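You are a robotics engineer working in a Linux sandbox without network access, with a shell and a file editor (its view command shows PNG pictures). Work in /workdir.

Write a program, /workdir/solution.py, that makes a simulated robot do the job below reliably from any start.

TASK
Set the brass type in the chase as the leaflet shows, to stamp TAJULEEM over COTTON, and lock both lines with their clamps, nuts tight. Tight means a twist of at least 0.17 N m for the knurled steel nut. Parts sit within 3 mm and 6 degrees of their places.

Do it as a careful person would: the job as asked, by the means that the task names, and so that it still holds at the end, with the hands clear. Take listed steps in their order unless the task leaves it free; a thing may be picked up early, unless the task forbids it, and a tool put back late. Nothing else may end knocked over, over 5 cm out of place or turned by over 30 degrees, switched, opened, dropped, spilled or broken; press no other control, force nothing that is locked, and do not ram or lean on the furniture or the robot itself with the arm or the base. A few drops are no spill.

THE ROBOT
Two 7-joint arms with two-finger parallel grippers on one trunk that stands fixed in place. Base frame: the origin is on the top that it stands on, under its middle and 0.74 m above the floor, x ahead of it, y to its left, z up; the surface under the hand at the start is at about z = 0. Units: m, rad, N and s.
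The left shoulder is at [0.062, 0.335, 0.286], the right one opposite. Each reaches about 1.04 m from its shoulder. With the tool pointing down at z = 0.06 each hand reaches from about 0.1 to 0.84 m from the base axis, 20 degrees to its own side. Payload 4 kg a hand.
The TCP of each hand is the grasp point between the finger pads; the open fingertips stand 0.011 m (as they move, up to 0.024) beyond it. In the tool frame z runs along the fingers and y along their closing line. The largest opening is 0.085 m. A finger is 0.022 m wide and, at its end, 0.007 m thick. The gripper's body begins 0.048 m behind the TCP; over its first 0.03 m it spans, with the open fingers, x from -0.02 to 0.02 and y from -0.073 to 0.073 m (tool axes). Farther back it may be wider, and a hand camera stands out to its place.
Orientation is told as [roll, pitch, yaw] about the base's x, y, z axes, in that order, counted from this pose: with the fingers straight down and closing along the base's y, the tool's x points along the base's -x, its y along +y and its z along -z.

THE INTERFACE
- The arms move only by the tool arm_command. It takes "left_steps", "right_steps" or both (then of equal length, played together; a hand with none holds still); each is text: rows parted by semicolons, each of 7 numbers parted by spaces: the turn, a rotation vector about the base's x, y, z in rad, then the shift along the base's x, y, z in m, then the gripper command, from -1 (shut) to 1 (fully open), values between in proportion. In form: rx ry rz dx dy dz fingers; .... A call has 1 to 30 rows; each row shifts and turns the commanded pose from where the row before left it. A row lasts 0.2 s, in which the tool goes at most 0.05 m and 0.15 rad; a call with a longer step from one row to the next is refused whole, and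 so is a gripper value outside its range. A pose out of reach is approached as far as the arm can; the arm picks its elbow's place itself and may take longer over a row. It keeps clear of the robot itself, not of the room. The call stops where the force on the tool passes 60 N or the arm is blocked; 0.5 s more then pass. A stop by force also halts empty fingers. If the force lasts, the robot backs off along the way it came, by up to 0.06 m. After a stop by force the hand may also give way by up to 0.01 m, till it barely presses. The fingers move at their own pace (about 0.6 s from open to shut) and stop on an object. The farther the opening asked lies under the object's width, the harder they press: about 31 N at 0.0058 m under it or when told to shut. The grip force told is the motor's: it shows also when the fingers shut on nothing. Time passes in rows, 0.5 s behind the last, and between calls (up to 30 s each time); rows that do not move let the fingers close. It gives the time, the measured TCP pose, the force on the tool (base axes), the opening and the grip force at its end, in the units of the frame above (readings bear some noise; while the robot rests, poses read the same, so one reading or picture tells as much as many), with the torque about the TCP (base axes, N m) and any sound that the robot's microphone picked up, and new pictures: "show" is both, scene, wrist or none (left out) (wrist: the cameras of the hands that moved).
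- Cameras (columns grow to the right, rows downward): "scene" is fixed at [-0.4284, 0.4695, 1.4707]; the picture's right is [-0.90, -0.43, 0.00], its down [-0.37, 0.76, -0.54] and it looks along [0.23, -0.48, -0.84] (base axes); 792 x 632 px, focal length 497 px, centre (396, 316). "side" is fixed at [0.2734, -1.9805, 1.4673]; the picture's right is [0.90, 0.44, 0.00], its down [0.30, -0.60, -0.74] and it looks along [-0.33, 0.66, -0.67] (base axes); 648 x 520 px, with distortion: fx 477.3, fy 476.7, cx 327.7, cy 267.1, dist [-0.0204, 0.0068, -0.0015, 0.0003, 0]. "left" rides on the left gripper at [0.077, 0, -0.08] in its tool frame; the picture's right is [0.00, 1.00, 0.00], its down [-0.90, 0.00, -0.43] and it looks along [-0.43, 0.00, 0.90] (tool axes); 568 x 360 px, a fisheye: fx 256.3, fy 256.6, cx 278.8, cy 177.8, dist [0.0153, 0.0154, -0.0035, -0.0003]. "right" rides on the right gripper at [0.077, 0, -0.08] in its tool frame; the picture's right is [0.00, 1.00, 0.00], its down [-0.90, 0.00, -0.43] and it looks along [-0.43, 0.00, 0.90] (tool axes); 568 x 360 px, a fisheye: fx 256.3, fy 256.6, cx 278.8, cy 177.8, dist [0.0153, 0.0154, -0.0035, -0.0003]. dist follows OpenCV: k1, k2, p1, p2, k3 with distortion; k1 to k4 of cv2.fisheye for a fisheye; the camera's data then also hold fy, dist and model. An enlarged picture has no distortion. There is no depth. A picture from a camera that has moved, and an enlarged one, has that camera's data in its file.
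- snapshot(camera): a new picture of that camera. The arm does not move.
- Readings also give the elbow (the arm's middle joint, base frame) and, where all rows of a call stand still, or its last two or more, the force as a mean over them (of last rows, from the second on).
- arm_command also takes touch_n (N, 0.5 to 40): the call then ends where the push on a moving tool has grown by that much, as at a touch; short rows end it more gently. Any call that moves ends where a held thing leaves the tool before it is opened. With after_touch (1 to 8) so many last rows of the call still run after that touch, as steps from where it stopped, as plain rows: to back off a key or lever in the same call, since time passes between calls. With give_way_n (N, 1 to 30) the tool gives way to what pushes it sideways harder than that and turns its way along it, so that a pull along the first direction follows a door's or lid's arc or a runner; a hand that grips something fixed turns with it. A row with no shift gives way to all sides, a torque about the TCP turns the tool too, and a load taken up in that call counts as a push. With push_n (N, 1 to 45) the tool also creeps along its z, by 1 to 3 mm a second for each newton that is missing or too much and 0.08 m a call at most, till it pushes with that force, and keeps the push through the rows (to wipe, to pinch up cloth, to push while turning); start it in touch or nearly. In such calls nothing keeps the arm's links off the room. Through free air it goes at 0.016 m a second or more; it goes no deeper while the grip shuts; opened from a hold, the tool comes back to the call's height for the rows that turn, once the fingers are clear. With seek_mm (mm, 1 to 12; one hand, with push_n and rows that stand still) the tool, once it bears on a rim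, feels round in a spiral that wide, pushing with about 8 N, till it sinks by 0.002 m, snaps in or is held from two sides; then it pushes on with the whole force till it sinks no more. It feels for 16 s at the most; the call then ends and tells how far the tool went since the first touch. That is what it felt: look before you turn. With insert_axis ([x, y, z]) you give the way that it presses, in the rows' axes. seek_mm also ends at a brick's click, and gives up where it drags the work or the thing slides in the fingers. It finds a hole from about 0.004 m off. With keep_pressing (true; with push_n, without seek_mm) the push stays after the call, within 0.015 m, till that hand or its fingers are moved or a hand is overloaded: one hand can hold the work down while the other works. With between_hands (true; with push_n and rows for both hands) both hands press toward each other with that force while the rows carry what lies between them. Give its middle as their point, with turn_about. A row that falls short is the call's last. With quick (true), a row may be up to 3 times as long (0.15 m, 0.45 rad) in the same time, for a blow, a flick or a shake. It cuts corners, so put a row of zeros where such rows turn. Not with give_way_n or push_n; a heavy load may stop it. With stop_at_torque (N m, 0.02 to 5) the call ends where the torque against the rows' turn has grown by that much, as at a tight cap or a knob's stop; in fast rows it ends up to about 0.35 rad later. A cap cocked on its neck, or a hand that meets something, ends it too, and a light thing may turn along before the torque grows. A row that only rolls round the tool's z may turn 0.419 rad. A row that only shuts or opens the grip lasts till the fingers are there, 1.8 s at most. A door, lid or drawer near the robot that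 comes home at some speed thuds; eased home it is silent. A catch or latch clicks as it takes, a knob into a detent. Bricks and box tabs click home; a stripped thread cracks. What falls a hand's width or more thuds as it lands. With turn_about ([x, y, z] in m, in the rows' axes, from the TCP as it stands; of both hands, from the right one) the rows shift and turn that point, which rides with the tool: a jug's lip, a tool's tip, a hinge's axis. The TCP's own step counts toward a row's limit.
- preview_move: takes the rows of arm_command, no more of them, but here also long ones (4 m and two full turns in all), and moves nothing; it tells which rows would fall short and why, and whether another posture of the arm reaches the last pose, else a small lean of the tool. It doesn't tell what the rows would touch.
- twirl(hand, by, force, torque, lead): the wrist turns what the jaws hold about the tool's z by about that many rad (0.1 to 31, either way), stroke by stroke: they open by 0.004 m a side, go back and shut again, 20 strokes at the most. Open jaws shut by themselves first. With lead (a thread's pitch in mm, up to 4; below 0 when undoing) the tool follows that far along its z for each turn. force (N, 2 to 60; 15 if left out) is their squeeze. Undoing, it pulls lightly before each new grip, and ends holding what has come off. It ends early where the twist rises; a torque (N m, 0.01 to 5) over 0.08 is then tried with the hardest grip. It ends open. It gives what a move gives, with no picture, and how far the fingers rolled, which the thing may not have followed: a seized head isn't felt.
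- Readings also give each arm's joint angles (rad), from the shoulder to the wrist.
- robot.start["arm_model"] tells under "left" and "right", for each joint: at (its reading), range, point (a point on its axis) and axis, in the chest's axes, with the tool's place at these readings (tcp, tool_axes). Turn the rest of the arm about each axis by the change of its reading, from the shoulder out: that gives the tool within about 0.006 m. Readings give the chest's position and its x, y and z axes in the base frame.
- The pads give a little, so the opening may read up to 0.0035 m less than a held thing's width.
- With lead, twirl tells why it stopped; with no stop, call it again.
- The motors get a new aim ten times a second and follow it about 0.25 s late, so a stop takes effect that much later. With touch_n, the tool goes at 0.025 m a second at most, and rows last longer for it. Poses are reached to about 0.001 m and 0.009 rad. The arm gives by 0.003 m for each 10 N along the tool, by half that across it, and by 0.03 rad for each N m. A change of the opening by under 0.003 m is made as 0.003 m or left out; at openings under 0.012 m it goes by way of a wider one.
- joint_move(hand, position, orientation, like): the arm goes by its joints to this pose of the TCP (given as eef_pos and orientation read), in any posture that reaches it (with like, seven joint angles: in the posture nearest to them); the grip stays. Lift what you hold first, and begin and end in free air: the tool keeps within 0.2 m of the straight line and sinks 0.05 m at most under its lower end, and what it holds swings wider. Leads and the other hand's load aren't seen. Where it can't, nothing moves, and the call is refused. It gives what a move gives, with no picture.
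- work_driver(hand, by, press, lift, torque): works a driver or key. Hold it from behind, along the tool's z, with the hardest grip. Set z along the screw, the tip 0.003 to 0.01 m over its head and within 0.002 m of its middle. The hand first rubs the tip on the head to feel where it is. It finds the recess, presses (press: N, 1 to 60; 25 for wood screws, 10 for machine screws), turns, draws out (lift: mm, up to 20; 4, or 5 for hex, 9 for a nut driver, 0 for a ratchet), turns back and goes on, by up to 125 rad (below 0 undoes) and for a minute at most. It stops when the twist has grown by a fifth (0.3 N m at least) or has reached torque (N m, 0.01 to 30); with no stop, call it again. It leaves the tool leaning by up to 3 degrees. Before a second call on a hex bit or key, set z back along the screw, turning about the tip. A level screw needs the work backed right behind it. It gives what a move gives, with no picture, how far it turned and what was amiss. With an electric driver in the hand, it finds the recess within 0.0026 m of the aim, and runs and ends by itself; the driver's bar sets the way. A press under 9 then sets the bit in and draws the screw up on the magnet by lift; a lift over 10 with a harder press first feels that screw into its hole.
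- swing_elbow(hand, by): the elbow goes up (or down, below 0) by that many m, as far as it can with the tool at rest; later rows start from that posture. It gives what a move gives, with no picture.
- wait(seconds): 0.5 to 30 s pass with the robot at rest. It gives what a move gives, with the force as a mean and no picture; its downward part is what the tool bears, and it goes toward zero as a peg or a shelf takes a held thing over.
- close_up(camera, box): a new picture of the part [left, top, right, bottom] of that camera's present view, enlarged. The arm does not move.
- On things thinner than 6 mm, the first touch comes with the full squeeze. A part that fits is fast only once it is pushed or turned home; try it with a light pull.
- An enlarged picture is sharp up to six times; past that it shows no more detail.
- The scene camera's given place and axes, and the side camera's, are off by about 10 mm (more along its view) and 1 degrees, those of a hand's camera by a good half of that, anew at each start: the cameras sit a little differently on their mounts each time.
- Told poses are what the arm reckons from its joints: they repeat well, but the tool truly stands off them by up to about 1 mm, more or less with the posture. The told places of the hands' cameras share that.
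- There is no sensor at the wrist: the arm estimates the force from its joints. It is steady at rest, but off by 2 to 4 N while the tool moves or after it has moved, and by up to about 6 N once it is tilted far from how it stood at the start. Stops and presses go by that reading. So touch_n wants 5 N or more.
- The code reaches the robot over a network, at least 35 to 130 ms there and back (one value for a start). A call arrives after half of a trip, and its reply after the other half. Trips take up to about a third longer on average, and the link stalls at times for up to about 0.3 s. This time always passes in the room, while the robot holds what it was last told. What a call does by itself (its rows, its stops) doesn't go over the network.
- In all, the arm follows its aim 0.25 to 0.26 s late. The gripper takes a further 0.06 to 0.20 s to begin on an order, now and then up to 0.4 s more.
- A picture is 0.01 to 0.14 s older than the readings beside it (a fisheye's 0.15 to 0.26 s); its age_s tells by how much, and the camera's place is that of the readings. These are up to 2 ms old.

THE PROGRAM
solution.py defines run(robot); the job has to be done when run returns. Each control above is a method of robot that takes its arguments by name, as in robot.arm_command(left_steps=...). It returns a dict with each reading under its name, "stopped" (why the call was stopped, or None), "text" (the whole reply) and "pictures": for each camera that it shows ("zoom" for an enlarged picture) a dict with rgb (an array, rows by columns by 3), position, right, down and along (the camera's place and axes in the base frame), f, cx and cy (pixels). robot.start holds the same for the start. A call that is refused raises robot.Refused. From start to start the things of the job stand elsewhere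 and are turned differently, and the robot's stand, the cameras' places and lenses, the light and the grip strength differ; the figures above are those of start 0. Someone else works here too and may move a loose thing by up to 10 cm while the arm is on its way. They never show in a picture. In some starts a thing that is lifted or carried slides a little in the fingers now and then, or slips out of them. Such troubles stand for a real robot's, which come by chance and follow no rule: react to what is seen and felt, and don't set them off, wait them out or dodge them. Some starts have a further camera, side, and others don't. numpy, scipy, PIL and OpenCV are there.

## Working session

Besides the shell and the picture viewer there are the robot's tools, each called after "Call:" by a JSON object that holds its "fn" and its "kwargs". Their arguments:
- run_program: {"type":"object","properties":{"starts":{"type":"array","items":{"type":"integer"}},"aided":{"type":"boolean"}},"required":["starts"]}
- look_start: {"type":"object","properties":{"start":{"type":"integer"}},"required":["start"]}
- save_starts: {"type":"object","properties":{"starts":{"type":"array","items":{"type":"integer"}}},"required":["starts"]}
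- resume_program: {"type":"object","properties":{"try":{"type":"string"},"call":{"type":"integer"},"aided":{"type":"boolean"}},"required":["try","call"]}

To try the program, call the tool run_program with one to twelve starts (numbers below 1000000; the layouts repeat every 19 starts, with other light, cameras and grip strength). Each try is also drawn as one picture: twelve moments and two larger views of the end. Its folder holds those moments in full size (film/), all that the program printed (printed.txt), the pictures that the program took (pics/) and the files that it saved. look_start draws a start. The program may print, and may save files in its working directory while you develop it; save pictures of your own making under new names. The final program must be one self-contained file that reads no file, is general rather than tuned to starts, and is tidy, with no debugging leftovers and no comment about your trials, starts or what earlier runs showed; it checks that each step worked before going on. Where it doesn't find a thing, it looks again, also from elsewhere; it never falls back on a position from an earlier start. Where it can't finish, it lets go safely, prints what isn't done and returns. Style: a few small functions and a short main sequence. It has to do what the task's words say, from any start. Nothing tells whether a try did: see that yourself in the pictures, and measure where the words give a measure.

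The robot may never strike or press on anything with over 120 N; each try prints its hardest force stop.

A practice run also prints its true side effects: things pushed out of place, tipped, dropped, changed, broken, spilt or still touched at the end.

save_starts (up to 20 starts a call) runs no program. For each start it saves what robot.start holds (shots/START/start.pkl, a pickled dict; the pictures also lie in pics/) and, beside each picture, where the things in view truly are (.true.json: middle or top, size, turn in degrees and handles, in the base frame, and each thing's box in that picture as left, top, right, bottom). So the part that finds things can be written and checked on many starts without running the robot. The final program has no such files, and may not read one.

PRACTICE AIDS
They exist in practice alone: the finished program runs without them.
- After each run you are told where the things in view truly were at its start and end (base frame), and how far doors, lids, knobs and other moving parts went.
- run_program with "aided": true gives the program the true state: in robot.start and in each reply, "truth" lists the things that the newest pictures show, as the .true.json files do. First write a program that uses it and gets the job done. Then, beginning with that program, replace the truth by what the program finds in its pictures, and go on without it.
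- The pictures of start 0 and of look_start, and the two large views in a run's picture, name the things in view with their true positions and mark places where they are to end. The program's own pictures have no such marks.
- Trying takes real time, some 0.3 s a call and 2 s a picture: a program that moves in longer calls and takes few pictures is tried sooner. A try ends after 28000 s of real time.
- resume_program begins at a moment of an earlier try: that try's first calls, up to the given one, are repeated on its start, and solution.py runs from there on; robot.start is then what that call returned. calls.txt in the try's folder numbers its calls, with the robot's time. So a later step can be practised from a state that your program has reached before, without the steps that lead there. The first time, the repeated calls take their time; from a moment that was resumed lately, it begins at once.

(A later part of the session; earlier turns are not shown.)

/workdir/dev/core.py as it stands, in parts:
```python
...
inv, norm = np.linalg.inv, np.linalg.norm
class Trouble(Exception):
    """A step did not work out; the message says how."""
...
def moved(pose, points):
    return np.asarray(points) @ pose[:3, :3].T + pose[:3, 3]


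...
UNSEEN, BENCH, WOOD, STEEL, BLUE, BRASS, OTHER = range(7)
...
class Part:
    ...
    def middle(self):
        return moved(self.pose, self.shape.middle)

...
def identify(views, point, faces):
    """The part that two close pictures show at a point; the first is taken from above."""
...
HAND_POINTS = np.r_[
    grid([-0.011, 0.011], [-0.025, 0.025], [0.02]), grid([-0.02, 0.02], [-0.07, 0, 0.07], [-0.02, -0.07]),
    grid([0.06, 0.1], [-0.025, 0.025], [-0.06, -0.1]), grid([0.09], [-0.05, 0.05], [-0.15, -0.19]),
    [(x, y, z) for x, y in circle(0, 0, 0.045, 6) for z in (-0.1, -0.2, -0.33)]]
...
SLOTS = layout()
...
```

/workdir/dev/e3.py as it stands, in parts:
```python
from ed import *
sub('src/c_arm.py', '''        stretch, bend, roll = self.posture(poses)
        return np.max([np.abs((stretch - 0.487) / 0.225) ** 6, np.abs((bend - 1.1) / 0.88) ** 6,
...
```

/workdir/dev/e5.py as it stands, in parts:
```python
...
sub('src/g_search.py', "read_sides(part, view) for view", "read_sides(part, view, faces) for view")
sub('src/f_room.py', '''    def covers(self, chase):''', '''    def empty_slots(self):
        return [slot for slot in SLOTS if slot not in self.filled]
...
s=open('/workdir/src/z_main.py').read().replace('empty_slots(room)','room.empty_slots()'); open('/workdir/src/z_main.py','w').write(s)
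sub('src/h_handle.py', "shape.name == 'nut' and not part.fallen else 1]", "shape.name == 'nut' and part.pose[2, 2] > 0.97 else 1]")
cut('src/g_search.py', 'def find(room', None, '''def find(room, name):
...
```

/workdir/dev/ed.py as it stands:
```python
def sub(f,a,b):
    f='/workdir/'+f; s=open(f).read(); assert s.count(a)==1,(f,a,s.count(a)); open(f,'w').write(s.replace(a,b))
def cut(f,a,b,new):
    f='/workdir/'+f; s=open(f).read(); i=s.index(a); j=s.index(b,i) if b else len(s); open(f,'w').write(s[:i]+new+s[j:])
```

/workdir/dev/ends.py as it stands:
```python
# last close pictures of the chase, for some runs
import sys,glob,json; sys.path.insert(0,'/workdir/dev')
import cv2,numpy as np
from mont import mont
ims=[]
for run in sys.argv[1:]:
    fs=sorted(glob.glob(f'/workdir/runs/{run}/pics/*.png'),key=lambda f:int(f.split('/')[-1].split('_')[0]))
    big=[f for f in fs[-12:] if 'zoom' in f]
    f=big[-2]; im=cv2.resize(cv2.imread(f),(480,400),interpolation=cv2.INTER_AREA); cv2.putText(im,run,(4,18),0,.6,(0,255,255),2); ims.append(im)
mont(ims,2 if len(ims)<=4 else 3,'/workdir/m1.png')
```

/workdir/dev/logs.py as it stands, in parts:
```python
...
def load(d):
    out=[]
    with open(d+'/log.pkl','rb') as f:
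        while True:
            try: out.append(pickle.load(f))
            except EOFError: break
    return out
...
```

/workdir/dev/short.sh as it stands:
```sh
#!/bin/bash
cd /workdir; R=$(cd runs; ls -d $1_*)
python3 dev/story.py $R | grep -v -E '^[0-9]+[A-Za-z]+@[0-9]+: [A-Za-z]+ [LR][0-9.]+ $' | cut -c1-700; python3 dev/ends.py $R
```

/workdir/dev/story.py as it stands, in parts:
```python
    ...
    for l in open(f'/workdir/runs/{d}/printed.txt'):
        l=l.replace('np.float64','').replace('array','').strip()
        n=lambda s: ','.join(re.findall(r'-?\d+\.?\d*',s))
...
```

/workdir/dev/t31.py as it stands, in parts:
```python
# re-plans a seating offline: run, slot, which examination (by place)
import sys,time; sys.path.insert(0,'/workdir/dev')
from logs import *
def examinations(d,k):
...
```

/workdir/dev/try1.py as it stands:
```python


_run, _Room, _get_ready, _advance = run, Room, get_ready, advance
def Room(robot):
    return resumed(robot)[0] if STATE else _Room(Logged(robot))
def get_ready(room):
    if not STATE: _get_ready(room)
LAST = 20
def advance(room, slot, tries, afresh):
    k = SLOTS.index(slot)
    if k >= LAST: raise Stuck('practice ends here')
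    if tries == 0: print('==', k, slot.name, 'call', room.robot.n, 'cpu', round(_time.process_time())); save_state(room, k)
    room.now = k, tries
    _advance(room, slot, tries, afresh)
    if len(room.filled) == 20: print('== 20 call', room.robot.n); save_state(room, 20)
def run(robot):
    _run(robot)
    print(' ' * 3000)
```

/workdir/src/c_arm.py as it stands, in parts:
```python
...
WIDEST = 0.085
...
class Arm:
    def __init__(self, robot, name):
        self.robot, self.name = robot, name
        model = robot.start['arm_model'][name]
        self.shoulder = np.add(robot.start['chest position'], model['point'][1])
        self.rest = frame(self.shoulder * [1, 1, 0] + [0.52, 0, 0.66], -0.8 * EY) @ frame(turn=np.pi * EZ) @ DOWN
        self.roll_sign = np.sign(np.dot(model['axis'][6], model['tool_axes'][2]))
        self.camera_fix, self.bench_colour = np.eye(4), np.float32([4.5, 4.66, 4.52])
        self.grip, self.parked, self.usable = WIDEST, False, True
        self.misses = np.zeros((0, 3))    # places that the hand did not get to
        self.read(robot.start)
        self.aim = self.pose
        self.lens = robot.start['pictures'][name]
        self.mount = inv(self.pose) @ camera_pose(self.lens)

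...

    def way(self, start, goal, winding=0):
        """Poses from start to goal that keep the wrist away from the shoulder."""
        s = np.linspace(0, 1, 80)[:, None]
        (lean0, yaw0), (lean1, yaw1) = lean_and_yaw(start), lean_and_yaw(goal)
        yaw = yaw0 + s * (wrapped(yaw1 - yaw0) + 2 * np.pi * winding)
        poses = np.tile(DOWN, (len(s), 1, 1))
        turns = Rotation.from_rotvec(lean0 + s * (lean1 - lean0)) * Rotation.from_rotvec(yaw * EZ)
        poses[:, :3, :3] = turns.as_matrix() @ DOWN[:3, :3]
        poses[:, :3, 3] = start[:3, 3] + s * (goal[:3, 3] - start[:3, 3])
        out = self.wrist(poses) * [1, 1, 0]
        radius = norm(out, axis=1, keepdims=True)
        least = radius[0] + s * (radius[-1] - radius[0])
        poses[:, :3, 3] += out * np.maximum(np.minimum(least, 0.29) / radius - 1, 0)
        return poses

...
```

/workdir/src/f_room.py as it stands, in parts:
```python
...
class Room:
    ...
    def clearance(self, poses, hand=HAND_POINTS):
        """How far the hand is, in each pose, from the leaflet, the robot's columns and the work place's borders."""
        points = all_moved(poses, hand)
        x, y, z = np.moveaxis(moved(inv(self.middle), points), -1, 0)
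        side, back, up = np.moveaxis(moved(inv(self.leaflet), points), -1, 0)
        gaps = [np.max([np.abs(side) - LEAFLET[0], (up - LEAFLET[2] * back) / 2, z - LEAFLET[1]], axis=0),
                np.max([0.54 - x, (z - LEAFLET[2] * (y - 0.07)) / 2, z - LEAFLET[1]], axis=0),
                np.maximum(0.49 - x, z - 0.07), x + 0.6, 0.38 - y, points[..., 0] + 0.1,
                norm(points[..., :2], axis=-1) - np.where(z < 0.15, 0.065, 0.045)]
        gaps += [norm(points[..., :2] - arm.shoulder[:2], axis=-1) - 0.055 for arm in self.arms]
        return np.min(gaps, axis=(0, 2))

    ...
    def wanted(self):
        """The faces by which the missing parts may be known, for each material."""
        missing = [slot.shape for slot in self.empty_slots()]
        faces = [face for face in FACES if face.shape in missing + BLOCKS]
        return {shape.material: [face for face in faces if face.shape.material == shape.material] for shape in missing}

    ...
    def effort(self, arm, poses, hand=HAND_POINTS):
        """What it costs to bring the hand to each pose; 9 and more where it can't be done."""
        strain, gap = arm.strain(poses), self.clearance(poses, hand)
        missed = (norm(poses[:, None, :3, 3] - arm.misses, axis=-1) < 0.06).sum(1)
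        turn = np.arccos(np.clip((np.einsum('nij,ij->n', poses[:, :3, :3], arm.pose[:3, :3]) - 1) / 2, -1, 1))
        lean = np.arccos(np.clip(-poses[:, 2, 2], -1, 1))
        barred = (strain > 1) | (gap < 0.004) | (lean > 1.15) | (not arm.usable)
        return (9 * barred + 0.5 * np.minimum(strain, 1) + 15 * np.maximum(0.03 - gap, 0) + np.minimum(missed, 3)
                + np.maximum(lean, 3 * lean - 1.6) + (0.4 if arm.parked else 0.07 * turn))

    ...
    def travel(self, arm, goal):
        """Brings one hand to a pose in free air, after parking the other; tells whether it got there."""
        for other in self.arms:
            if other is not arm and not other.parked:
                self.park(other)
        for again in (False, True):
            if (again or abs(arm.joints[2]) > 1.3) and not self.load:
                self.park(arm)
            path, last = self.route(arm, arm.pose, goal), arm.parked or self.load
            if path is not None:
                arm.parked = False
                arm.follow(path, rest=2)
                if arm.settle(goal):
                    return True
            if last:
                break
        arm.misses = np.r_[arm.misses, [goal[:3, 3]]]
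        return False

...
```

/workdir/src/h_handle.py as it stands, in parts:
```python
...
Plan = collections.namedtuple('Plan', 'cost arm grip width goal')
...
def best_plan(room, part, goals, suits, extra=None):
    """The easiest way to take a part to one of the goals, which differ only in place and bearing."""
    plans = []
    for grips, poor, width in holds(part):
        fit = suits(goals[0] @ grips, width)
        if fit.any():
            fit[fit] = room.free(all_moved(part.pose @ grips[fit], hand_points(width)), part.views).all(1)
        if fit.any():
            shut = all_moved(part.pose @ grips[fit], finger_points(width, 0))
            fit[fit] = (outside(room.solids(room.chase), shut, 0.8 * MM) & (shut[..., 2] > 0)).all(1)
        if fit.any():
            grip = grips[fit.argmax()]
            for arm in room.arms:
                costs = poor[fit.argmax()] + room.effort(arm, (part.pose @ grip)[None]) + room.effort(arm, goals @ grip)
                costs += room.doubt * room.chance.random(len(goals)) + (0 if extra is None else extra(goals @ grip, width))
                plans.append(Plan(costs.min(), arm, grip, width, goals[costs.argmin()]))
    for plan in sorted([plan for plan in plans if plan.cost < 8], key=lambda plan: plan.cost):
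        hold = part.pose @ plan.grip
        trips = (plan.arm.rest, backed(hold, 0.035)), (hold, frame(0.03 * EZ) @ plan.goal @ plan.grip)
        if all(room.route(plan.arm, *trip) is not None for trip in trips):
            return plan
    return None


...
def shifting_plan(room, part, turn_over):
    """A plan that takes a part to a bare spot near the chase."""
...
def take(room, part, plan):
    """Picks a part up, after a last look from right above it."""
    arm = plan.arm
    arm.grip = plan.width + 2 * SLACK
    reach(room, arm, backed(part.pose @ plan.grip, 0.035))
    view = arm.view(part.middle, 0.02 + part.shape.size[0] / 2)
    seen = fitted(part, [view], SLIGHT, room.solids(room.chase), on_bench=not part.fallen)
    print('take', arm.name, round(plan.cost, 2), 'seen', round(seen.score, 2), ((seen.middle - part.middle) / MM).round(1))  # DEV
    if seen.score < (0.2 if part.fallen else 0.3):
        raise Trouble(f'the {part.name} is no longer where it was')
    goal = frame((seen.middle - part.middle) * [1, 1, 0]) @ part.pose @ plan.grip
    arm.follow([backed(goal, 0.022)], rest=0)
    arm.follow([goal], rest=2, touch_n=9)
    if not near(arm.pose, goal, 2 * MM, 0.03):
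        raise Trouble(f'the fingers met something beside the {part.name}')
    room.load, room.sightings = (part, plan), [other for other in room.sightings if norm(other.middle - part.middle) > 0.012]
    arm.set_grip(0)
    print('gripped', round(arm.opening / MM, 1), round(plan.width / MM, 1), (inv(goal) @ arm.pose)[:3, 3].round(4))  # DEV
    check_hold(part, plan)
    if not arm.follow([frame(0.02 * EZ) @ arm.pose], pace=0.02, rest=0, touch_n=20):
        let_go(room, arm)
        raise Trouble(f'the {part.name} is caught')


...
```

```bash
cd /workdir; cat > dev/t40.py <<'EOF'
import pickle,sys,re,collections; sys.path.insert(0,'dev')
from core import *
o=pickle.load(open('runs/044_start13/guard.pkl','rb')); T=collections.defaultdict(list); D=[]
col=np.array([0.062,0.335])
for arm,side,yaw,lean,grip,poses,text in o:
    m=re.search(r'\(row (\d+): ([^;]*); short by ([\d.]+) m and ([\d.]+) rad',text)
    if not m: T[arm,side,round(np.degrees(yaw))].append('   ok  '); continue
    k=int(m[1])-1; r=0.2-0.006*k+float(m[3]); body='body' in m[2]
    pose=poses[k].copy(); u=np.array([np.cos(side),np.sin(side),0]); pose[:3,3]+=float(m[3])*u
    g=(norm(moved(pose,HAND_POINTS)[:,:2]-col,axis=1)-0.055).min()
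    T[arm,side,round(np.degrees(yaw))].append(f'{r*1000:4.0f}{"b" if body else m[2][:12]}({g*1000:3.0f})')
    if body and k>0: D.append((arm,pose))
for k,v in T.items(): print(k,*v)
pickle.dump(D,open('/tmp/guardD.pkl','wb'))
EOF
python3 dev/t40.py
```

```text
('right', -0.8, 0)  157b(  6)  157b(  6)  121b( -7)   85b(-13)   49b(-20)
('right', -0.8, 45)  136b( -9)  136b( -9)   95b( -3)   94b(  6)   88b(  1)
('right', -0.8, 90)  133b(  9)  133b(  9)  119b(  5)  107b(  7)   98b( 11)
('right', -0.8, 135)  116the arm woul(  8)  116the arm woul(  8)   94b( -3)   93b(  5)   87b(  0)
('right', -0.8, 180)  113b( 12)  113b( 12)   86b( 16)   57b(-12)   49b(-20)
('right', -0.8, 225)  113the arm woul(  4)  113the arm woul(  4)   95b( -3)   94b(  6)   88b(  1)
('right', -0.8, 270)  133b(  9)  133b(  9)  119b(  5)  107b(  7)   98b( 11)
('right', -0.8, 315)  136b(-10)  136b(-10)   93b( -5)   93b(  5)   87b(  0)
('right', -1.57, 0)  154b(  3)  154b(  3)  119b( -8)   82b(-15)  205joint 4 at i(129)
('right', -1.57, 45)  136b( -8)  136b( -8)   94b( -4)  203b(110)  230b(143)
('right', -1.57, 90)  132b(  9)  132b(  9)  117b(  4)  220b(119)  246b(160)
('right', -1.57, 135)  103the arm woul( -1)  103the arm woul( -1)   90b( -4)  254b(161)  266b(179)
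('right', -1.57, 225)  104the arm woul( -3)  104the arm woul( -3)   94b( -4)  214b(121)  229b(142)
('right', -1.57, 270)  131b(  8)  131b(  8)  117b(  4)  105b(  6)  214b(128)
('right', -1.57, 315)  134b(-11)  134b(-11)   89b( -8)   89b(  2)  216b(129)
('left', 0, 45)  249joint 4 at i( 96)  249joint 4 at i( 96)  145joint 4 at i( 38)   92b(  4)   86b( -1)
('left', 0, 90)  251joint 4 at i(125)  251joint 4 at i(125)  140joint 4 at i( 25)  107b(  7)   97b( 10)
('left', 0, 135)  251joint 4 at i(134)  251joint 4 at i(134)  139joint 4 at i( 35)   94b(  6)   88b(  1)
('left', 0, 180)  251joint 4 at i(149)  251joint 4 at i(149)  151joint 4 at i( 80)   61joint 4 at i( -9)   48b(-21)
('left', 0, 225)  242joint 4 at i(125)  242joint 4 at i(125)  151joint 4 at i( 46)   91b(  3)   85b( -2)
('left', 0, 270)  242joint 4 at i(116)  242joint 4 at i(116)  151joint 4 at i( 35)  106b(  6)   97b( 10)
('left', 0, 315)  244joint 4, 7 a( 91)  244joint 4, 7 a( 91)  144joint 4, 7 a( 38)   94b(  6)   88b(  1)
('left', -1.2, 45)  252joint 4 at i(100)  252joint 4 at i(100)  150joint 4 at i( 44)   94b(  6)   88b(  1)
('left', -1.2, 90)  252joint 4 at i(127)  252joint 4 at i(127)  151joint 4 at i( 36)  107b(  7)   98b( 11)
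('left', -1.2, 135)  252joint 4 at i(136)  252joint 4 at i(136)  151joint 4 at i( 47)   92b(  5)   86b( -0)
('left', -1.2, 180)  252joint 4 at i(151)  252joint 4 at i(151)  151joint 4 at i( 81)   64joint 4 at i( -6)   50b(-20)
('left', -1.2, 225)  244joint 4 at i(128)  244joint 4 at i(128)  146joint 4 at i( 41)   95b(  7)   89b(  2)
('left', -1.2, 270)  244joint 4, 7 a(119)  244joint 4, 7 a(119)  144joint 4, 7 a( 29)  107b(  7)   98b( 11)
('left', -1.2, 315)  261joint 4 at i(108)  261joint 4 at i(108)  157joint 4 at i( 48)   91b(  4)   85b( -1)
```

```bash
cd /workdir/dev; cat > /tmp/e4.py <<'EOF'
import sys; sys.path.insert(0,'/workdir/dev')
from ed import *
sub('src/f_room.py','''        gaps += [norm(points[..., :2] - arm.shoulder[:2], axis=-1) - 0.055 for arm in self.arms]
''','''        column = np.where(hand[:, 2] > 0, 0.055, 0.069)    # only the fingertips may come close
        gaps += [norm(points[..., :2] - arm.shoulder[:2], axis=-1) - column for arm in self.arms]
''')
sub('src/f_room.py','''        missed = (norm(poses[:, None, :3, 3] - arm.misses, axis=-1) < 0.06).sum(1)
''','')
sub('src/f_room.py','np.minimum(missed, 3)','arm.distrust(poses)')
sub('src/f_room.py','''        arm.misses = np.r_[arm.misses, [goal[:3, 3]]]
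''','''        arm.misses.append(goal)
''')
sub('src/c_arm.py','''        self.grip, self.parked, self.usable = WIDEST, False, True
        self.misses = np.zeros((0, 3))    # places that the hand did not get to
''','''        self.grip, self.parked, self.usable, self.misses = WIDEST, False, True, []
''')
sub('src/c_arm.py','''    def way(self, start, goal, winding=0):''','''    def distrust(self, poses):
        """Rates poses by how often the hand failed to get near them, the more so if it was turned the same way."""
        misses = np.reshape(self.misses, (-1, 4, 4))
        close = norm(poses[:, None, :3, 3] - misses[:, :3, 3], axis=-1) < 0.06
        alike = np.einsum('nij,kij->nk', poses[:, :3, :3], misses[:, :3, :3]) > 2.98
        return np.minimum(close.sum(1), 2) + 0.7 * np.minimum((close & alike).sum(1), 2)

    def way(self, start, goal, winding=0):''')
sub('src/h_handle.py','''        raise Trouble(f'the fingers met something beside the {part.name}')''','''        arm.misses.append(goal)
        raise Trouble(f'the fingers did not get down round the {part.name}')''')
sub('src/h_handle.py','''                plans.append(Plan(costs.min(), arm, grip, width, goals[costs.argmin()]))''','''                plans.append(Plan(costs.min() + room.doubt * room.chance.random(), arm, grip, width, goals[costs.argmin()]))''')
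EOF
python3 /tmp/e4.py; ./build.sh try1.py; cd ..; cat > dev/t41.py <<'EOF'
import sys,pickle; sys.path.insert(0,'/workdir/dev')
from t31 import *
room,V,ex=examinations('runs/043_start13',0)
D=pickle.load(open('/tmp/guardD.pkl','rb')); g=np.array([room.clearance(p[None])[0] for a,p in D if norm(p[:2,3]-[0.062,0.335])<0.17]); print('gap at guard',np.sort(g)[-8:].round(4))
room.filled=SLOTS[:17]; ns=list(V)
for n,p,top,second,wide in ex:
    part=identify([top,second],p,room.wanted()[BLUE]); i=ns.index(n); part.views+=[wide,V[ns[i+2]],V[ns[i+3]]]
    views=[V[ns[i+4]],V[ns[i+5]]]; it=iter([None,views[0]]); room.look=lambda *a,**k: next(it); views[0].arm.view=lambda: views[1]
    plan=shifting_plan(room,part,False); h=part.pose@plan.grip
    print(part.middle.round(3),plan.arm.name,round(plan.cost,2),h[:3,3].round(3),h[:3,2].round(2),h[:3,0].round(2),room.clearance(h[None]))
EOF
python3 dev/t41.py
```

```text
1752 dev/core.py
gap at guard [0.003  0.003  0.0034 0.0036 0.0039 0.0039 0.0039 0.0039]
[0.152 0.327 0.011] right 2.33 [0.156 0.326 0.025] [-0.33  0.1  -0.94] [ 0.9  -0.27 -0.34] [0.01505989]Traceback (most recent call last):
  File "/workdir/dev/t41.py", line 8, in <module>
    views=[V[ns[i+4]],V[ns[i+5]]]; it=iter([None,views[0]]); room.look=lambda *a,**k: next(it); views[0].arm.view=lambda: views[1]
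                        ~~^^^^^
IndexError: list index out of range
```

Call:
{"fn": "run_program", "kwargs": {"starts": [13,14,16,17,18,34]}}

```text
start 13: the program ran to its end; ended at 1645 s after 1110 calls; force stops 0; side effects: none; picture: runs/045_start13/film.png
truly, at the start (base frame, m): brass t letter middle [0.191, 0.001, 0.012], turned -66.0 degrees; brass a letter middle [0.237, 0.264, 0.012], turned 41.0 degrees; brass j letter middle [0.38, 0.332, 0.02], turned -45.0 degrees; brass u letter middle [0.193, -0.178, 0.012], turned 8.0 degrees; brass l letter middle [0.451, 0.439, 0.012], turned 163.0 degrees; brass e letter middle [0.213, -0.08, 0.012], turned -127.0 degrees; brass e letter middle [0.232, -0.001, 0.012], turned 4.0 degrees; brass m letter middle [0.484, 0.545, 0.012], turned 53.0 degrees; blue wedge clamp middle [0.19, 0.23, 0.01], turned 84.0 degrees; blank spacer middle [0.254, 0.207, 0.01], turned -149.0 degrees; brass c letter middle [0.187, 0.462, 0.012], turned 156.0 degrees; brass o letter middle [0.338, -0.187, 0.009], turned 6.0 degrees; brass t letter middle [0.275, 0.58, 0.012], turned 15.0 degrees; brass t letter middle [0.1, 0.009, 0.012], turned 135.0 degrees; brass o letter middle [0.438, 0.294, 0.012], turned 19.0 degrees; brass n letter middle [0.16, 0.094, 0.012], turned -166.0 degrees
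truly, at the end (base frame, m): brass t letter middle [0.329, 0.158, 0.02], turned -90.0 degrees; brass a letter middle [0.381, 0.116, 0.02], turned -90.0 degrees; brass j letter middle [0.381, 0.13, 0.02], turned -90.0 degrees; brass u letter middle [0.381, 0.143, 0.02], turned -90.0 degrees; brass l letter middle [0.381, 0.157, 0.02], turned -90.0 degrees; brass e letter middle [0.381, 0.17, 0.02], turned -90.0 degrees; brass e letter middle [0.381, 0.183, 0.02], turned -90.0 degrees; brass m letter middle [0.381, 0.2, 0.02], turned -90.0 degrees; blue wedge clamp middle [0.381, 0.238, 0.018], turned -91.0 degrees; blank spacer middle [0.329, 0.099, 0.018], turned -90.0 degrees; brass c letter middle [0.329, 0.112, 0.02], turned -90.0 degrees; brass o letter middle [0.329, 0.174, 0.02], turned 90.0 degrees; brass t letter middle [0.38, 0.101, 0.02], turned -90.0 degrees; brass t letter middle [0.329, 0.144, 0.02], turned -90.0 degrees; brass o letter middle [0.329, 0.128, 0.02], turned -90.0 degrees; brass n letter middle [0.329, 0.19, 0.02], turned -90.0 degrees

start 14: the program ran to its end; ended at 1933 s after 1314 calls; force stops 0; side effects: none; picture: runs/045_start14/film.png
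truly, at the start (base frame, m): brass t letter middle [0.461, 0.099, 0.012], turned 22.0 degrees; brass a letter middle [0.374, 0.091, 0.012], turned 48.0 degrees; brass j letter middle [0.008, 0.133, 0.012], turned -144.0 degrees; brass u letter middle [0.266, -0.133, 0.012], turned 5.0 degrees; brass l letter middle [0.063, 0.034, 0.021], turned -159.0 degrees; brass e letter middle [0.526, -0.13, 0.012], turned -18.0 degrees; brass e letter middle [0.634, 0.014, 0.02], turned 80.0 degrees; brass m letter middle [0.277, 0.103, 0.012], turned 10.0 degrees; blue wedge clamp middle [0.279, -0.266, 0.01], turned 152.0 degrees; blank spacer middle [0.228, 0.093, 0.01], turned -140.0 degrees; brass c letter middle [0.115, -0.142, 0.012], turned -112.0 degrees; brass o letter middle [0.52, 0.106, 0.012], turned -76.0 degrees; brass t letter middle [0.043, -0.209, 0.012], turned 151.0 degrees; brass t letter middle [0.635, -0.251, 0.012], turned -27.0 degrees; brass o letter middle [0.217, -0.107, 0.012], turned -63.0 degrees; brass n letter middle [0.655, -0.101, 0.011], turned -167.0 degrees
truly, at the end (base frame, m): brass t letter middle [0.406, -0.021, 0.02], turned 0.0 degrees; brass a letter middle [0.434, 0.03, 0.02], turned 0.0 degrees; brass j letter middle [0.42, 0.031, 0.02], turned 0.0 degrees; brass u letter middle [0.407, 0.031, 0.02], turned 0.0 degrees; brass l letter middle [0.393, 0.031, 0.02], turned 0.0 degrees; brass e letter middle [0.38, 0.031, 0.02], turned 0.0 degrees; brass e letter middle [0.367, 0.031, 0.02], turned 0.0 degrees; brass m letter middle [0.351, 0.031, 0.02], turned 0.0 degrees; blue wedge clamp middle [0.312, -0.021, 0.018], turned 0.0 degrees; blank spacer middle [0.346, -0.021, 0.018], turned 180.0 degrees; brass c letter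 middle [0.438, -0.021, 0.02], turned 0.0 degrees; brass o letter middle [0.422, -0.021, 0.02], turned 0.0 degrees; brass t letter middle [0.45, 0.03, 0.02], turned 0.0 degrees; brass t letter middle [0.392, -0.021, 0.02], turned 0.0 degrees; brass o letter middle [0.377, -0.021, 0.02], turned 0.0 degrees; brass n letter middle [0.36, -0.021, 0.02], turned 180.0 degrees

start 16: the program ran to its end; ended at 1800 s after 1244 calls; force stops 0; side effects: none; picture: runs/045_start16/film.png
truly, at the start (base frame, m): brass t letter middle [0.121, 0.056, 0.012], turned -7.0 degrees; brass a letter middle [0.266, 0.157, 0.012], turned 107.0 degrees; brass j letter middle [0.246, 0.33, 0.006], turned -63.0 degrees; brass u letter middle [0.276, 0.208, 0.012], turned -34.0 degrees; brass l letter middle [0.426, 0.583, 0.012], turned -106.0 degrees; brass e letter middle [0.421, 0.003, 0.012], turned -9.0 degrees; brass e letter middle [0.471, -0.016, 0.012], turned -20.0 degrees; brass m letter middle [0.439, 0.344, 0.012], turned -41.0 degrees; blue wedge clamp middle [0.231, 0.211, 0.01], turned 88.0 degrees; blank spacer middle [0.459, 0.513, 0.01], turned 138.0 degrees; brass c letter middle [0.226, 0.456, 0.012], turned 155.0 degrees; brass o letter middle [0.445, -0.162, 0.012], turned 120.0 degrees; brass t letter middle [0.474, 0.284, 0.012], turned -116.0 degrees; brass t letter middle [0.129, 0.193, 0.012], turned 148.0 degrees; brass o letter middle [0.224, 0.063, 0.012], turned -77.0 degrees; brass n letter middle [0.176, 0.149, 0.012], turned 167.0 degrees
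truly, at the end (base frame, m): brass t letter middle [0.328, 0.145, 0.02], turned -90.0 degrees; brass a letter middle [0.38, 0.117, 0.02], turned -90.0 degrees; brass j letter middle [0.38, 0.131, 0.02], turned -90.0 degrees; brass u letter middle [0.38, 0.144, 0.02], turned -90.0 degrees; brass l letter middle [0.381, 0.158, 0.02], turned -90.0 degrees; brass e letter middle [0.38, 0.184, 0.02], turned -90.0 degrees; brass e letter middle [0.381, 0.171, 0.02], turned -90.0 degrees; brass m letter middle [0.381, 0.2, 0.02], turned -90.0 degrees; blue wedge clamp middle [0.329, 0.239, 0.018], turned -91.0 degrees; blank spacer middle [0.328, 0.1, 0.018], turned -90.0 degrees; brass c letter middle [0.328, 0.113, 0.02], turned -90.0 degrees; brass o letter middle [0.328, 0.129, 0.02], turned -90.0 degrees; brass t letter middle [0.38, 0.101, 0.02], turned -90.0 degrees; brass t letter middle [0.328, 0.159, 0.02], turned -90.0 degrees; brass o letter middle [0.328, 0.174, 0.02], turned -90.0 degrees; brass n letter middle [0.328, 0.191, 0.02], turned 90.0 degrees

start 17: the program ran to its end; ended at 11515 s after 6247 calls; force stops 0; side effects: none; picture: runs/045_start17/film.png
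truly, at the start (base frame, m): brass t letter middle [0.233, -0.242, 0.012], turned -144.0 degrees; brass a letter middle [0.156, 0.227, 0.012], turned -27.0 degrees; brass j letter middle [0.557, 0.455, 0.012], turned 19.0 degrees; brass u letter middle [0.465, -0.081, 0.012], turned -101.0 degrees; brass l letter middle [0.463, 0.23, 0.012], turned 75.0 degrees; brass e letter middle [0.15, -0.142, 0.012], turned 177.0 degrees; brass e letter middle [0.107, -0.095, 0.012], turned -14.0 degrees; brass m letter middle [0.439, -0.035, 0.012], turned -93.0 degrees; blue wedge clamp middle [0.216, 0.326, 0.01], turned -53.0 degrees; blank spacer middle [0.193, 0.141, 0.01], turned -74.0 degrees; brass c letter middle [0.143, 0.297, 0.012], turned 69.0 degrees; brass o letter middle [0.21, -0.13, 0.012], turned 64.0 degrees; brass t letter middle [0.299, 0.514, 0.012], turned -62.0 degrees; brass t letter middle [0.226, -0.17, 0.012], turned 44.0 degrees; brass o letter middle [0.265, 0.123, 0.012], turned 101.0 degrees; brass n letter middle [0.167, -0.213, 0.012], turned 161.0 degrees
truly, at the end (base frame, m): brass t letter middle [0.38, -0.004, 0.02], turned -86.0 degrees; brass a letter middle [0.379, 0.012, 0.02], turned -86.0 degrees; brass j letter middle [0.378, 0.026, 0.02], turned -86.0 degrees; brass u letter middle [0.377, 0.039, 0.02], turned -86.0 degrees; brass l letter middle [0.376, 0.053, 0.02], turned -86.0 degrees; brass e letter middle [0.375, 0.066, 0.02], turned -86.0 degrees; brass e letter middle [0.374, 0.079, 0.02], turned -86.0 degrees; brass m letter middle [0.372, 0.095, 0.02], turned -86.0 degrees; blue wedge clamp middle [0.318, 0.129, 0.018], turned -86.0 degrees; blank spacer middle [0.328, -0.009, 0.018], turned -86.0 degrees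; brass c letter middle [0.327, 0.004, 0.02], turned -86.0 degrees; brass o letter middle [0.326, 0.02, 0.02], turned 94.0 degrees; brass t letter middle [0.325, 0.035, 0.02], turned -86.0 degrees; brass t letter middle [0.324, 0.051, 0.02], turned -86.0 degrees; brass o letter middle [0.208, 0.033, 0.009], turned -126.0 degrees; brass n letter middle [0.267, 0.076, 0.008], turned 146.0 degrees

start 18: the program ran to its end; ended at 2216 s after 1465 calls; force stops 0; side effects: none; picture: runs/045_start18/film.png
truly, at the start (base frame, m): brass t letter middle [0.476, -0.333, 0.012], turned -72.0 degrees; brass a letter middle [0.507, -0.196, 0.012], turned -176.0 degrees; brass j letter middle [0.271, 0.102, 0.012], turned -26.0 degrees; brass u letter middle [0.221, -0.281, 0.012], turned 101.0 degrees; brass l letter middle [0.453, 0.243, 0.012], turned 118.0 degrees; brass e letter middle [0.417, -0.079, 0.007], turned -19.0 degrees; brass e letter middle [0.445, -0.045, 0.012], turned -143.0 degrees; brass m letter middle [0.229, 0.144, 0.012], turned 99.0 degrees; blue wedge clamp middle [0.249, 0.046, 0.01], turned 21.0 degrees; blank spacer middle [0.231, 0.419, 0.01], turned 175.0 degrees; brass c letter middle [0.14, 0.109, 0.012], turned -153.0 degrees; brass o letter middle [0.143, -0.199, 0.012], turned 98.0 degrees; brass t letter middle [0.207, 0.247, 0.012], turned -50.0 degrees; brass t letter middle [0.136, 0.043, 0.012], turned 158.0 degrees; brass o letter middle [0.181, -0.078, 0.012], turned 160.0 degrees; brass n letter middle [0.25, -0.202, 0.012], turned -100.0 degrees
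truly, at the end (base frame, m): brass t letter middle [0.33, 0.059, 0.02], turned -90.0 degrees; brass a letter middle [0.381, 0.017, 0.02], turned -90.0 degrees; brass j letter middle [0.381, 0.031, 0.02], turned -90.0 degrees; brass u letter middle [0.382, 0.044, 0.02], turned -90.0 degrees; brass l letter middle [0.382, 0.058, 0.02], turned -90.0 degrees; brass e letter middle [0.382, 0.084, 0.02], turned -90.0 degrees; brass e letter middle [0.382, 0.071, 0.02], turned -90.0 degrees; brass m letter middle [0.382, 0.101, 0.02], turned -90.0 degrees; blue wedge clamp middle [0.33, 0.139, 0.018], turned -90.0 degrees; blank spacer middle [0.329, 0.001, 0.018], turned -90.0 degrees; brass c letter middle [0.329, 0.014, 0.02], turned -90.0 degrees; brass o letter middle [0.329, 0.03, 0.02], turned -90.0 degrees; brass t letter middle [0.381, 0.002, 0.02], turned -90.0 degrees; brass t letter middle [0.329, 0.045, 0.02], turned -90.0 degrees; brass o letter middle [0.33, 0.075, 0.02], turned -90.0 degrees; brass n letter middle [0.33, 0.091, 0.02], turned 90.0 degrees

start 34: the program ran to its end; ended at 1547 s after 1073 calls; force stops 0; side effects: none; picture: runs/045_start34/film.png
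truly, at the start (base frame, m): brass t letter middle [0.745, -0.163, 0.012], turned 25.0 degrees; brass a letter middle [0.446, -0.256, 0.012], turned -84.0 degrees; brass j letter middle [0.173, -0.072, 0.023], turned 178.0 degrees; brass u letter middle [0.633, -0.147, 0.012], turned 26.0 degrees; brass l letter middle [0.331, -0.199, 0.012], turned 0.0 degrees; brass e letter middle [0.653, -0.106, 0.012], turned -17.0 degrees; brass e letter middle [0.723, 0.148, 0.012], turned -64.0 degrees; brass m letter middle [0.29, 0.102, 0.012], turned 74.0 degrees; blue wedge clamp middle [0.19, -0.139, 0.01], turned -71.0 degrees; blank spacer middle [0.248, -0.164, 0.01], turned 132.0 degrees; brass c letter middle [0.111, -0.069, 0.022], turned 155.0 degrees; brass o letter middle [0.467, -0.076, 0.012], turned -10.0 degrees; brass t letter middle [0.38, -0.107, 0.012], turned 24.0 degrees; brass t letter middle [0.407, -0.161, 0.012], turned -13.0 degrees; brass o letter middle [0.547, -0.098, 0.012], turned 60.0 degrees; brass n letter middle [0.461, 0.113, 0.012], turned -60.0 degrees
truly, at the end (base frame, m): brass t letter middle [0.45, 0.031, 0.02], turned 0.0 degrees; brass a letter middle [0.434, 0.031, 0.02], turned 0.0 degrees; brass j letter middle [0.421, 0.031, 0.02], turned 0.0 degrees; brass u letter middle [0.407, 0.031, 0.02], turned 0.0 degrees; brass l letter middle [0.393, 0.031, 0.02], turned 0.0 degrees; brass e letter middle [0.38, 0.031, 0.02], turned 0.0 degrees; brass e letter middle [0.367, 0.031, 0.02], turned 0.0 degrees; brass m letter middle [0.351, 0.031, 0.02], turned 0.0 degrees; blue wedge clamp middle [0.313, 0.031, 0.018], turned 0.0 degrees; brass c letter middle [0.438, -0.021, 0.02], turned 0.0 degrees; brass o letter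 middle [0.377, -0.021, 0.02], turned 0.0 degrees; brass t letter middle [0.392, -0.021, 0.02], turned 0.0 degrees; brass t letter middle [0.406, -0.021, 0.02], turned 0.0 degrees; brass o letter middle [0.422, -0.021, 0.02], turned 180.0 degrees; brass n letter middle [0.36, -0.021, 0.02], turned 180.0 degrees; blank spacer middle [0.346, -0.021, 0.018], turned 0.0 degrees
```

```bash
cd /workdir; n=$(ls runs | tail -1 | cut -c1-3); dev/short.sh $n
```

```text
## 045_start13 lcal0.574 rcal0.533 
9C@316: C shift L2.2 C L1.0 
11T@402: T shift L2.8 T L1.4 
13O@489: block>O shift L3.3 O L0.9 
17clamp@644: clamp shift R2.3 clamp R1.6 
20call@: Both lines are locked.
## 045_start14 lcal0.534 rcal0.551 
0T@31: T shift L1.4 T L1.0 
2J@135: block>N block>J shift R1.6 J R1.0 
4L@232: L shift-NONE !there is no way to take hold of L; loc0.28 L shift-NONE drag right 1.16 [0.11 0.99 0.  ] [-0.56  0.   -0.83] [ 0.83 -0.   -0.56] !there is no way to take hold of L; loc0.32 L shift-NONE drag right 1.22 [0.1 1.  0. ] [-0.4  -0.4  -0.83] [ 0.75  0.38 -0.55] !there is no way to take hold of L; loc0.26 block>L shift R3.0 L shift L2.2 L L1.3 
11T@622: T shift L0.9 T L1.0 
14N@735: N shift R2.0 N R0.8 
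20call@: Both lines are locked.
## 045_start16 lcal0.574 rcal0.621 
0T@29: T shift L2.3 T L0.9 
2J@131: block>0 block>J shift R2.4 J shift R3.6 J R1.1 
9C@420: C shift L2.1 C L1.2 
15spacer@627: spacer shift L3.2 spacer L1.6 
19nut@939: nut shift R2.8 nut R0.5 !fingers are empty; nut>0 nut>0 nut R1.3 
20call@: Both lines are locked.
## 045_start17 lcal0.607 rcal0.616 
2J@111: J shift L1.2 J L1.1 
4L@195: L shift R1.9 L R1.1 
7M@312: M shift L1.2 M L0.7 
9C@395: C shift R2.2 C R1.0 
17clamp@659: clamp>0 clamp R1.9 
19nut@920: nut R0.4 !fingers are empty; nut>0 nut>0 nut>0 nut>0 nut>0 nut>0 loc0.58 [0.45 @-76,-20,24] shift R0.9 !nut is caught; loc0.64 [0.55 @-74,-26,23] shift R3.9 !nut is caught; loc0.62 [0.58 @-74,-27,23] shift R4.2 !nut is caught; loc0.65 [0.56 @-74,-27,23] shift R4.2 !fingers are empty; loc0.54 [0.52 @-67,-35,24] shift-NONE drag right 0.37 [-0. -1.  0.] [-0.3   0.   -0.96] [ 0.96 -0.   -0.3 ] !there is no way to take hold of nut; loc0.62 [0.46 @-67,-35,24] shift-NONE drag right 0.26 [-0. -1.  0.] [-0. -0. -1.] [ 0.87  0.5  -0.  ] !there is no way to take hold of nut; loc0.58 [0.56 @-67,-35,24] shift-NONE drag right 0.15 [-0. -1.  0.] [-0.  0. -1.] [ 1. -0. -0.] !there is no way to ta
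## 045_start18 lcal0.604 rcal0.593 
1A@79: A shift R0.9 A R0.8 
3U@161: U L1.0 !U has slid too far in fingers; loc0.29 U L0.8 
5E@254: E shift L1.6 E L0.9 
6E@306: block>0 block>0 block>C block>E shift L1.8 E shift L3.2 E L1.1 
8spacer@439: spacer shift L1.9 spacer L1.4 
9C@496: C R1.4 !C has slid too far in fingers; loc0.33 C R0.9 !fingers are empty; loc0.34 block>0 block>C shift L3.0 C L1.4 
10O@644: O shift L0.8 O L0.8 
16clamp@847: clamp shift L2.2 clamp L2.0 
17clamp@909: clamp L1.8 !clamp did not go in; loc0.29 clamp L1.9 
18nut@1028: nut shift R1.6 nut R0.4 
20call@: Both lines are locked.
## 045_start34 lcal0.561 rcal0.576 
13O@427: O L0.5 !fingers are empty; loc0.68 [0.73 @-18,-24,21] shift L2.8 loc0.36 [0.21 @13,-29,30] O L0.9 
20call@: Both lines are locked.
```

```bash
cd /workdir; P=runs/045_start17/printed.txt; n=$(grep -n "^== 19" $P | head -1 | cut -d: -f1); tail -n +$n $P | grep -v -E "^(sits|examined| *$)" | cut -c1-150 | sed 's/np.float64//; s/array//g' | head -64; echo ...; grep -E "^(Trying|Stopped|unlocking|==)" $P | tail -n +20 | cut -c1-90 | uniq -c | head -70
```

```text
== 19 nut call 920 cpu 121
take right 0.43 seen 0.81 [-0.2  0.1 -0.6]
gripped 23.7 23.4 [-0.0003  0.     -0.0003]
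aim 0.73 [ 0.7  0.3 -1.6] [-0.   0.2  0. ] chase 0.62 [-0.2  1.5 -0.6] [ 0.02 -0.    0.01]
  stud [-0.2 -0.2  6.2] [-2.4 -0.6  1.9]
  twists -0.2 [0.19 0.28 0.18 0.21 0.22 0.15 0.08 0.17 0.19 0.12] [31. 31. 31. 31. 31. 31. 31. 31. 31. 31.]
  twists 0.01 [-0.06  0.01  0.03 -0.14  0.02 -0.03  0.01  0.1   0.17  0.09] [39. 39. 39. 39. 39. 39. 39. 39. 39. 39.]
  twists -0.02 [ 0.11  0.22  0.25  0.17  0.12 -0.03  0.12  0.13  0.12  0.05] [31. 31. 31. 31. 31. 31. 29. 29. 29. 29.]
  twists 0.2 [-0.08  0.    0.05 -0.02  0.05  0.12  0.09  0.19  0.12  0.21] [39. 39. 39. 39. 39. 39. 39. 39. 39. 39.]
  twists 0.0 [ 0.09  0.15  0.08  0.16  0.06  0.09 -0.04 -0.03 -0.04  0.1 ] [29. 29. 29. 29. 29. 29. 29. 29. 29. 29.]
  twists -0.03 [0.06 0.18 0.15 0.2  0.17 0.21 0.2  0.24 0.1  0.05] [39. 39. 39. 39. 39. 39. 39. 39. 39. 39.]
  twists -0.05 [ 0.16  0.08  0.11  0.04  0.1   0.05  0.14  0.12  0.11 -0.01] [29. 29. 29. 29. 29. 29. 29. 29. 29. 29.]
  twists -0.06 [ 0.06  0.    0.04 -0.04  0.06  0.05 -0.03 -0.02  0.02 -0.03] [37. 37. 37. 37. 37. 37. 37. 37. 37. 37.]
  twists -0.07 [0.39 0.48 0.3  0.06 0.04 0.32 0.6  0.59 0.68 0.58] [39. 39. 39. 37. 31. 29. 31. 37. 37. 39.]
Trying again: the fingers are empty
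located nut ((0.58), ([-75.5, -20. ,  23.9]), ([ 0.  , -0.01,  1.  ]))
  close 0.45 [-75.6 -19.9  24.2] [-0.01  0.04  1.  ]
shift False [0.262 0.118 0.001]
take right 0.89 seen 0.49 [-0.2 -0.2 -0.6]
gripped 23.1 23.4 [-0.0004 -0.0003 -0.0007]
Trying again: the nut is caught
located nut ((0.64), ([-74.4, -26. ,  22.6]), ([-0.  , -0.01, -1.  ]))
  close 0.55 [-74.4 -26.1  23.3] [-0.   -0.04 -1.  ]
shift False [0.257 0.118 0.015]
take right 3.93 seen 0.31 [0.5 0.2 0.3]
gripped 23.1 23.4 [ 0.0001  0.0028 -0.0009]
Trying again: the nut is caught
located nut ((0.62), ([-74.3, -26.4,  22.6]), ([-0.01,  0.  , -1.  ]))
  close 0.58 [-74.2 -26.8  23.2] [-0.04 -0.02 -1.  ]
shift False [0.258 0.04  0.015]
take right 4.21 seen 0.39 [-0.2 -1.6 -0.3]
gripped 23.7 23.4 [-0.0004 -0.0008 -0.0003]
Trying again: the nut is caught
located nut ((0.65), ([-73.8, -26.9,  22.7]), ([-0.01,  0.01, -1.  ]))
  close 0.56 [-73.5 -27.   22.9] [ 0.03 -0.03 -1.  ]
shift False [0.258 0.04  0.015]
take right 4.19 seen 0.59 [-0.8 -1.1  1. ]
gripped 23.7 23.4 [-0.0002 -0.0006  0.0004]
Trying again: the fingers are empty
located nut ((0.54), ([-66.8, -34.6,  24.1]), ([0.04, 0.01, 1.  ]))
  close 0.52 [-66.9 -34.7  23.7] [-0.01 -0.03  1.  ]
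shift False None
drag right 0.37 [-0. -1.  0.] [-0.3   0.   -0.96] [ 0.96 -0.   -0.3 ]
Trying again: there is no way to take hold of the nut
located nut ((0.62), ([-67. , -34.6,  23.6]), ([-0.02, -0.01,  1.  ]))
  close 0.46 [-66.9 -34.7  23.6] [0.02 0.02 1.  ]
shift False None
drag right 0.26 [-0. -1.  0.] [-0. -0. -1.] [ 0.87  0.5  -0.  ]
Trying again: there is no way to take hold of the nut
located nut ((0.58), ([-66.9, -34.4,  23.9]), ([0.02, 0.03, 1.  ]))
  close 0.56 [-66.9 -34.7  23.7] [-0.01 -0.04  1.  ]
shift False None
drag right 0.15 [-0. -1.  0.] [-0.  0. -1.] [ 1. -0. -0.]
Trying again: there is no way to take hold of the nut
located nut ((0.61), ([-66.8, -34.6,  23.7]), ([ 0.02, -0.01,  1.  ]))
  close 0.5 [-66.8 -34.6  24. ] [-0.03 -0.01  1.  ]
shift False None
drag right 0.23 [-0. -1.  0.] [-0.  0. -1.] [ 1. -0. -0.]
Trying again: there is no way to take hold of the nut
located nut ((0.59), ([-67. , -34.4,  23.9]), ([ 0.01, -0.04,  1.  ]))
  close 0.49 [-67.1 -34.6  23.9] [-0.01  0.03  1.  ]
shift False None
drag right 0.15 [-0. -1.  0.] [-0.  0. -1.] [ 1. -0. -0.]
Trying again: there is no way to take hold of the nut
...
      1 == 19 nut call 920 cpu 121
      1 Trying again: the fingers are empty
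      3 Trying again: the nut is caught
      1 Trying again: the fingers are empty
      5 Trying again: there is no way to take hold of the nut
      1 unlocking clamp
      8 Trying again: there is no way to take hold of the clamp
      1 unlocking spacer
      1 Trying again: the fingers did not get down round the spacer
      1 Trying again: there is no way to take hold of the spacer
      1 Trying again: the fingers did not get down round the spacer
      3 Trying again: there is no way to take hold of the spacer
      1 unlocking N
      1 unlocking O
      1 unlocking T
      2 Trying again: the fingers did not get down round the T
      1 unlocking T
      1 unlocking O
      1 unlocking C
      1 unlocking spacer
     10 Trying again: the fingers did not get down round the spacer
      1 Trying again: the spacer is caught
     15 Trying again: the fingers did not get down round the spacer
      1 Trying again: there is no way to take hold of the spacer
      8 Trying again: the fingers did not get down round the spacer
      1 Trying again: there is no way to take hold of the spacer
     33 Trying again: the fingers did not get down round the spacer
      1 Trying again: there is no way to take hold of the spacer
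      8 Trying again: the fingers did not get down round the spacer
      1 Trying again: there is no way to take hold of the spacer
      6 Trying again: the fingers did not get down round the spacer
      1 Trying again: there is no way to take hold of the spacer
      2 Trying again: the fingers did not get down round the spacer
      1 Trying again: there is no way to take hold of the spacer
      8 Trying again: the fingers did not get down round the spacer
      1 Trying again: there is no way to take hold of the spacer
      8 Trying again: the fingers did not get down round the spacer
      1 Trying again: the fingers are empty
      7 Trying again: the fingers did not get down round the spacer
      1 Stopped, as the spacer could not be set. Not done: spacer, C, O, T, T, O, N, spacer, clamp
```

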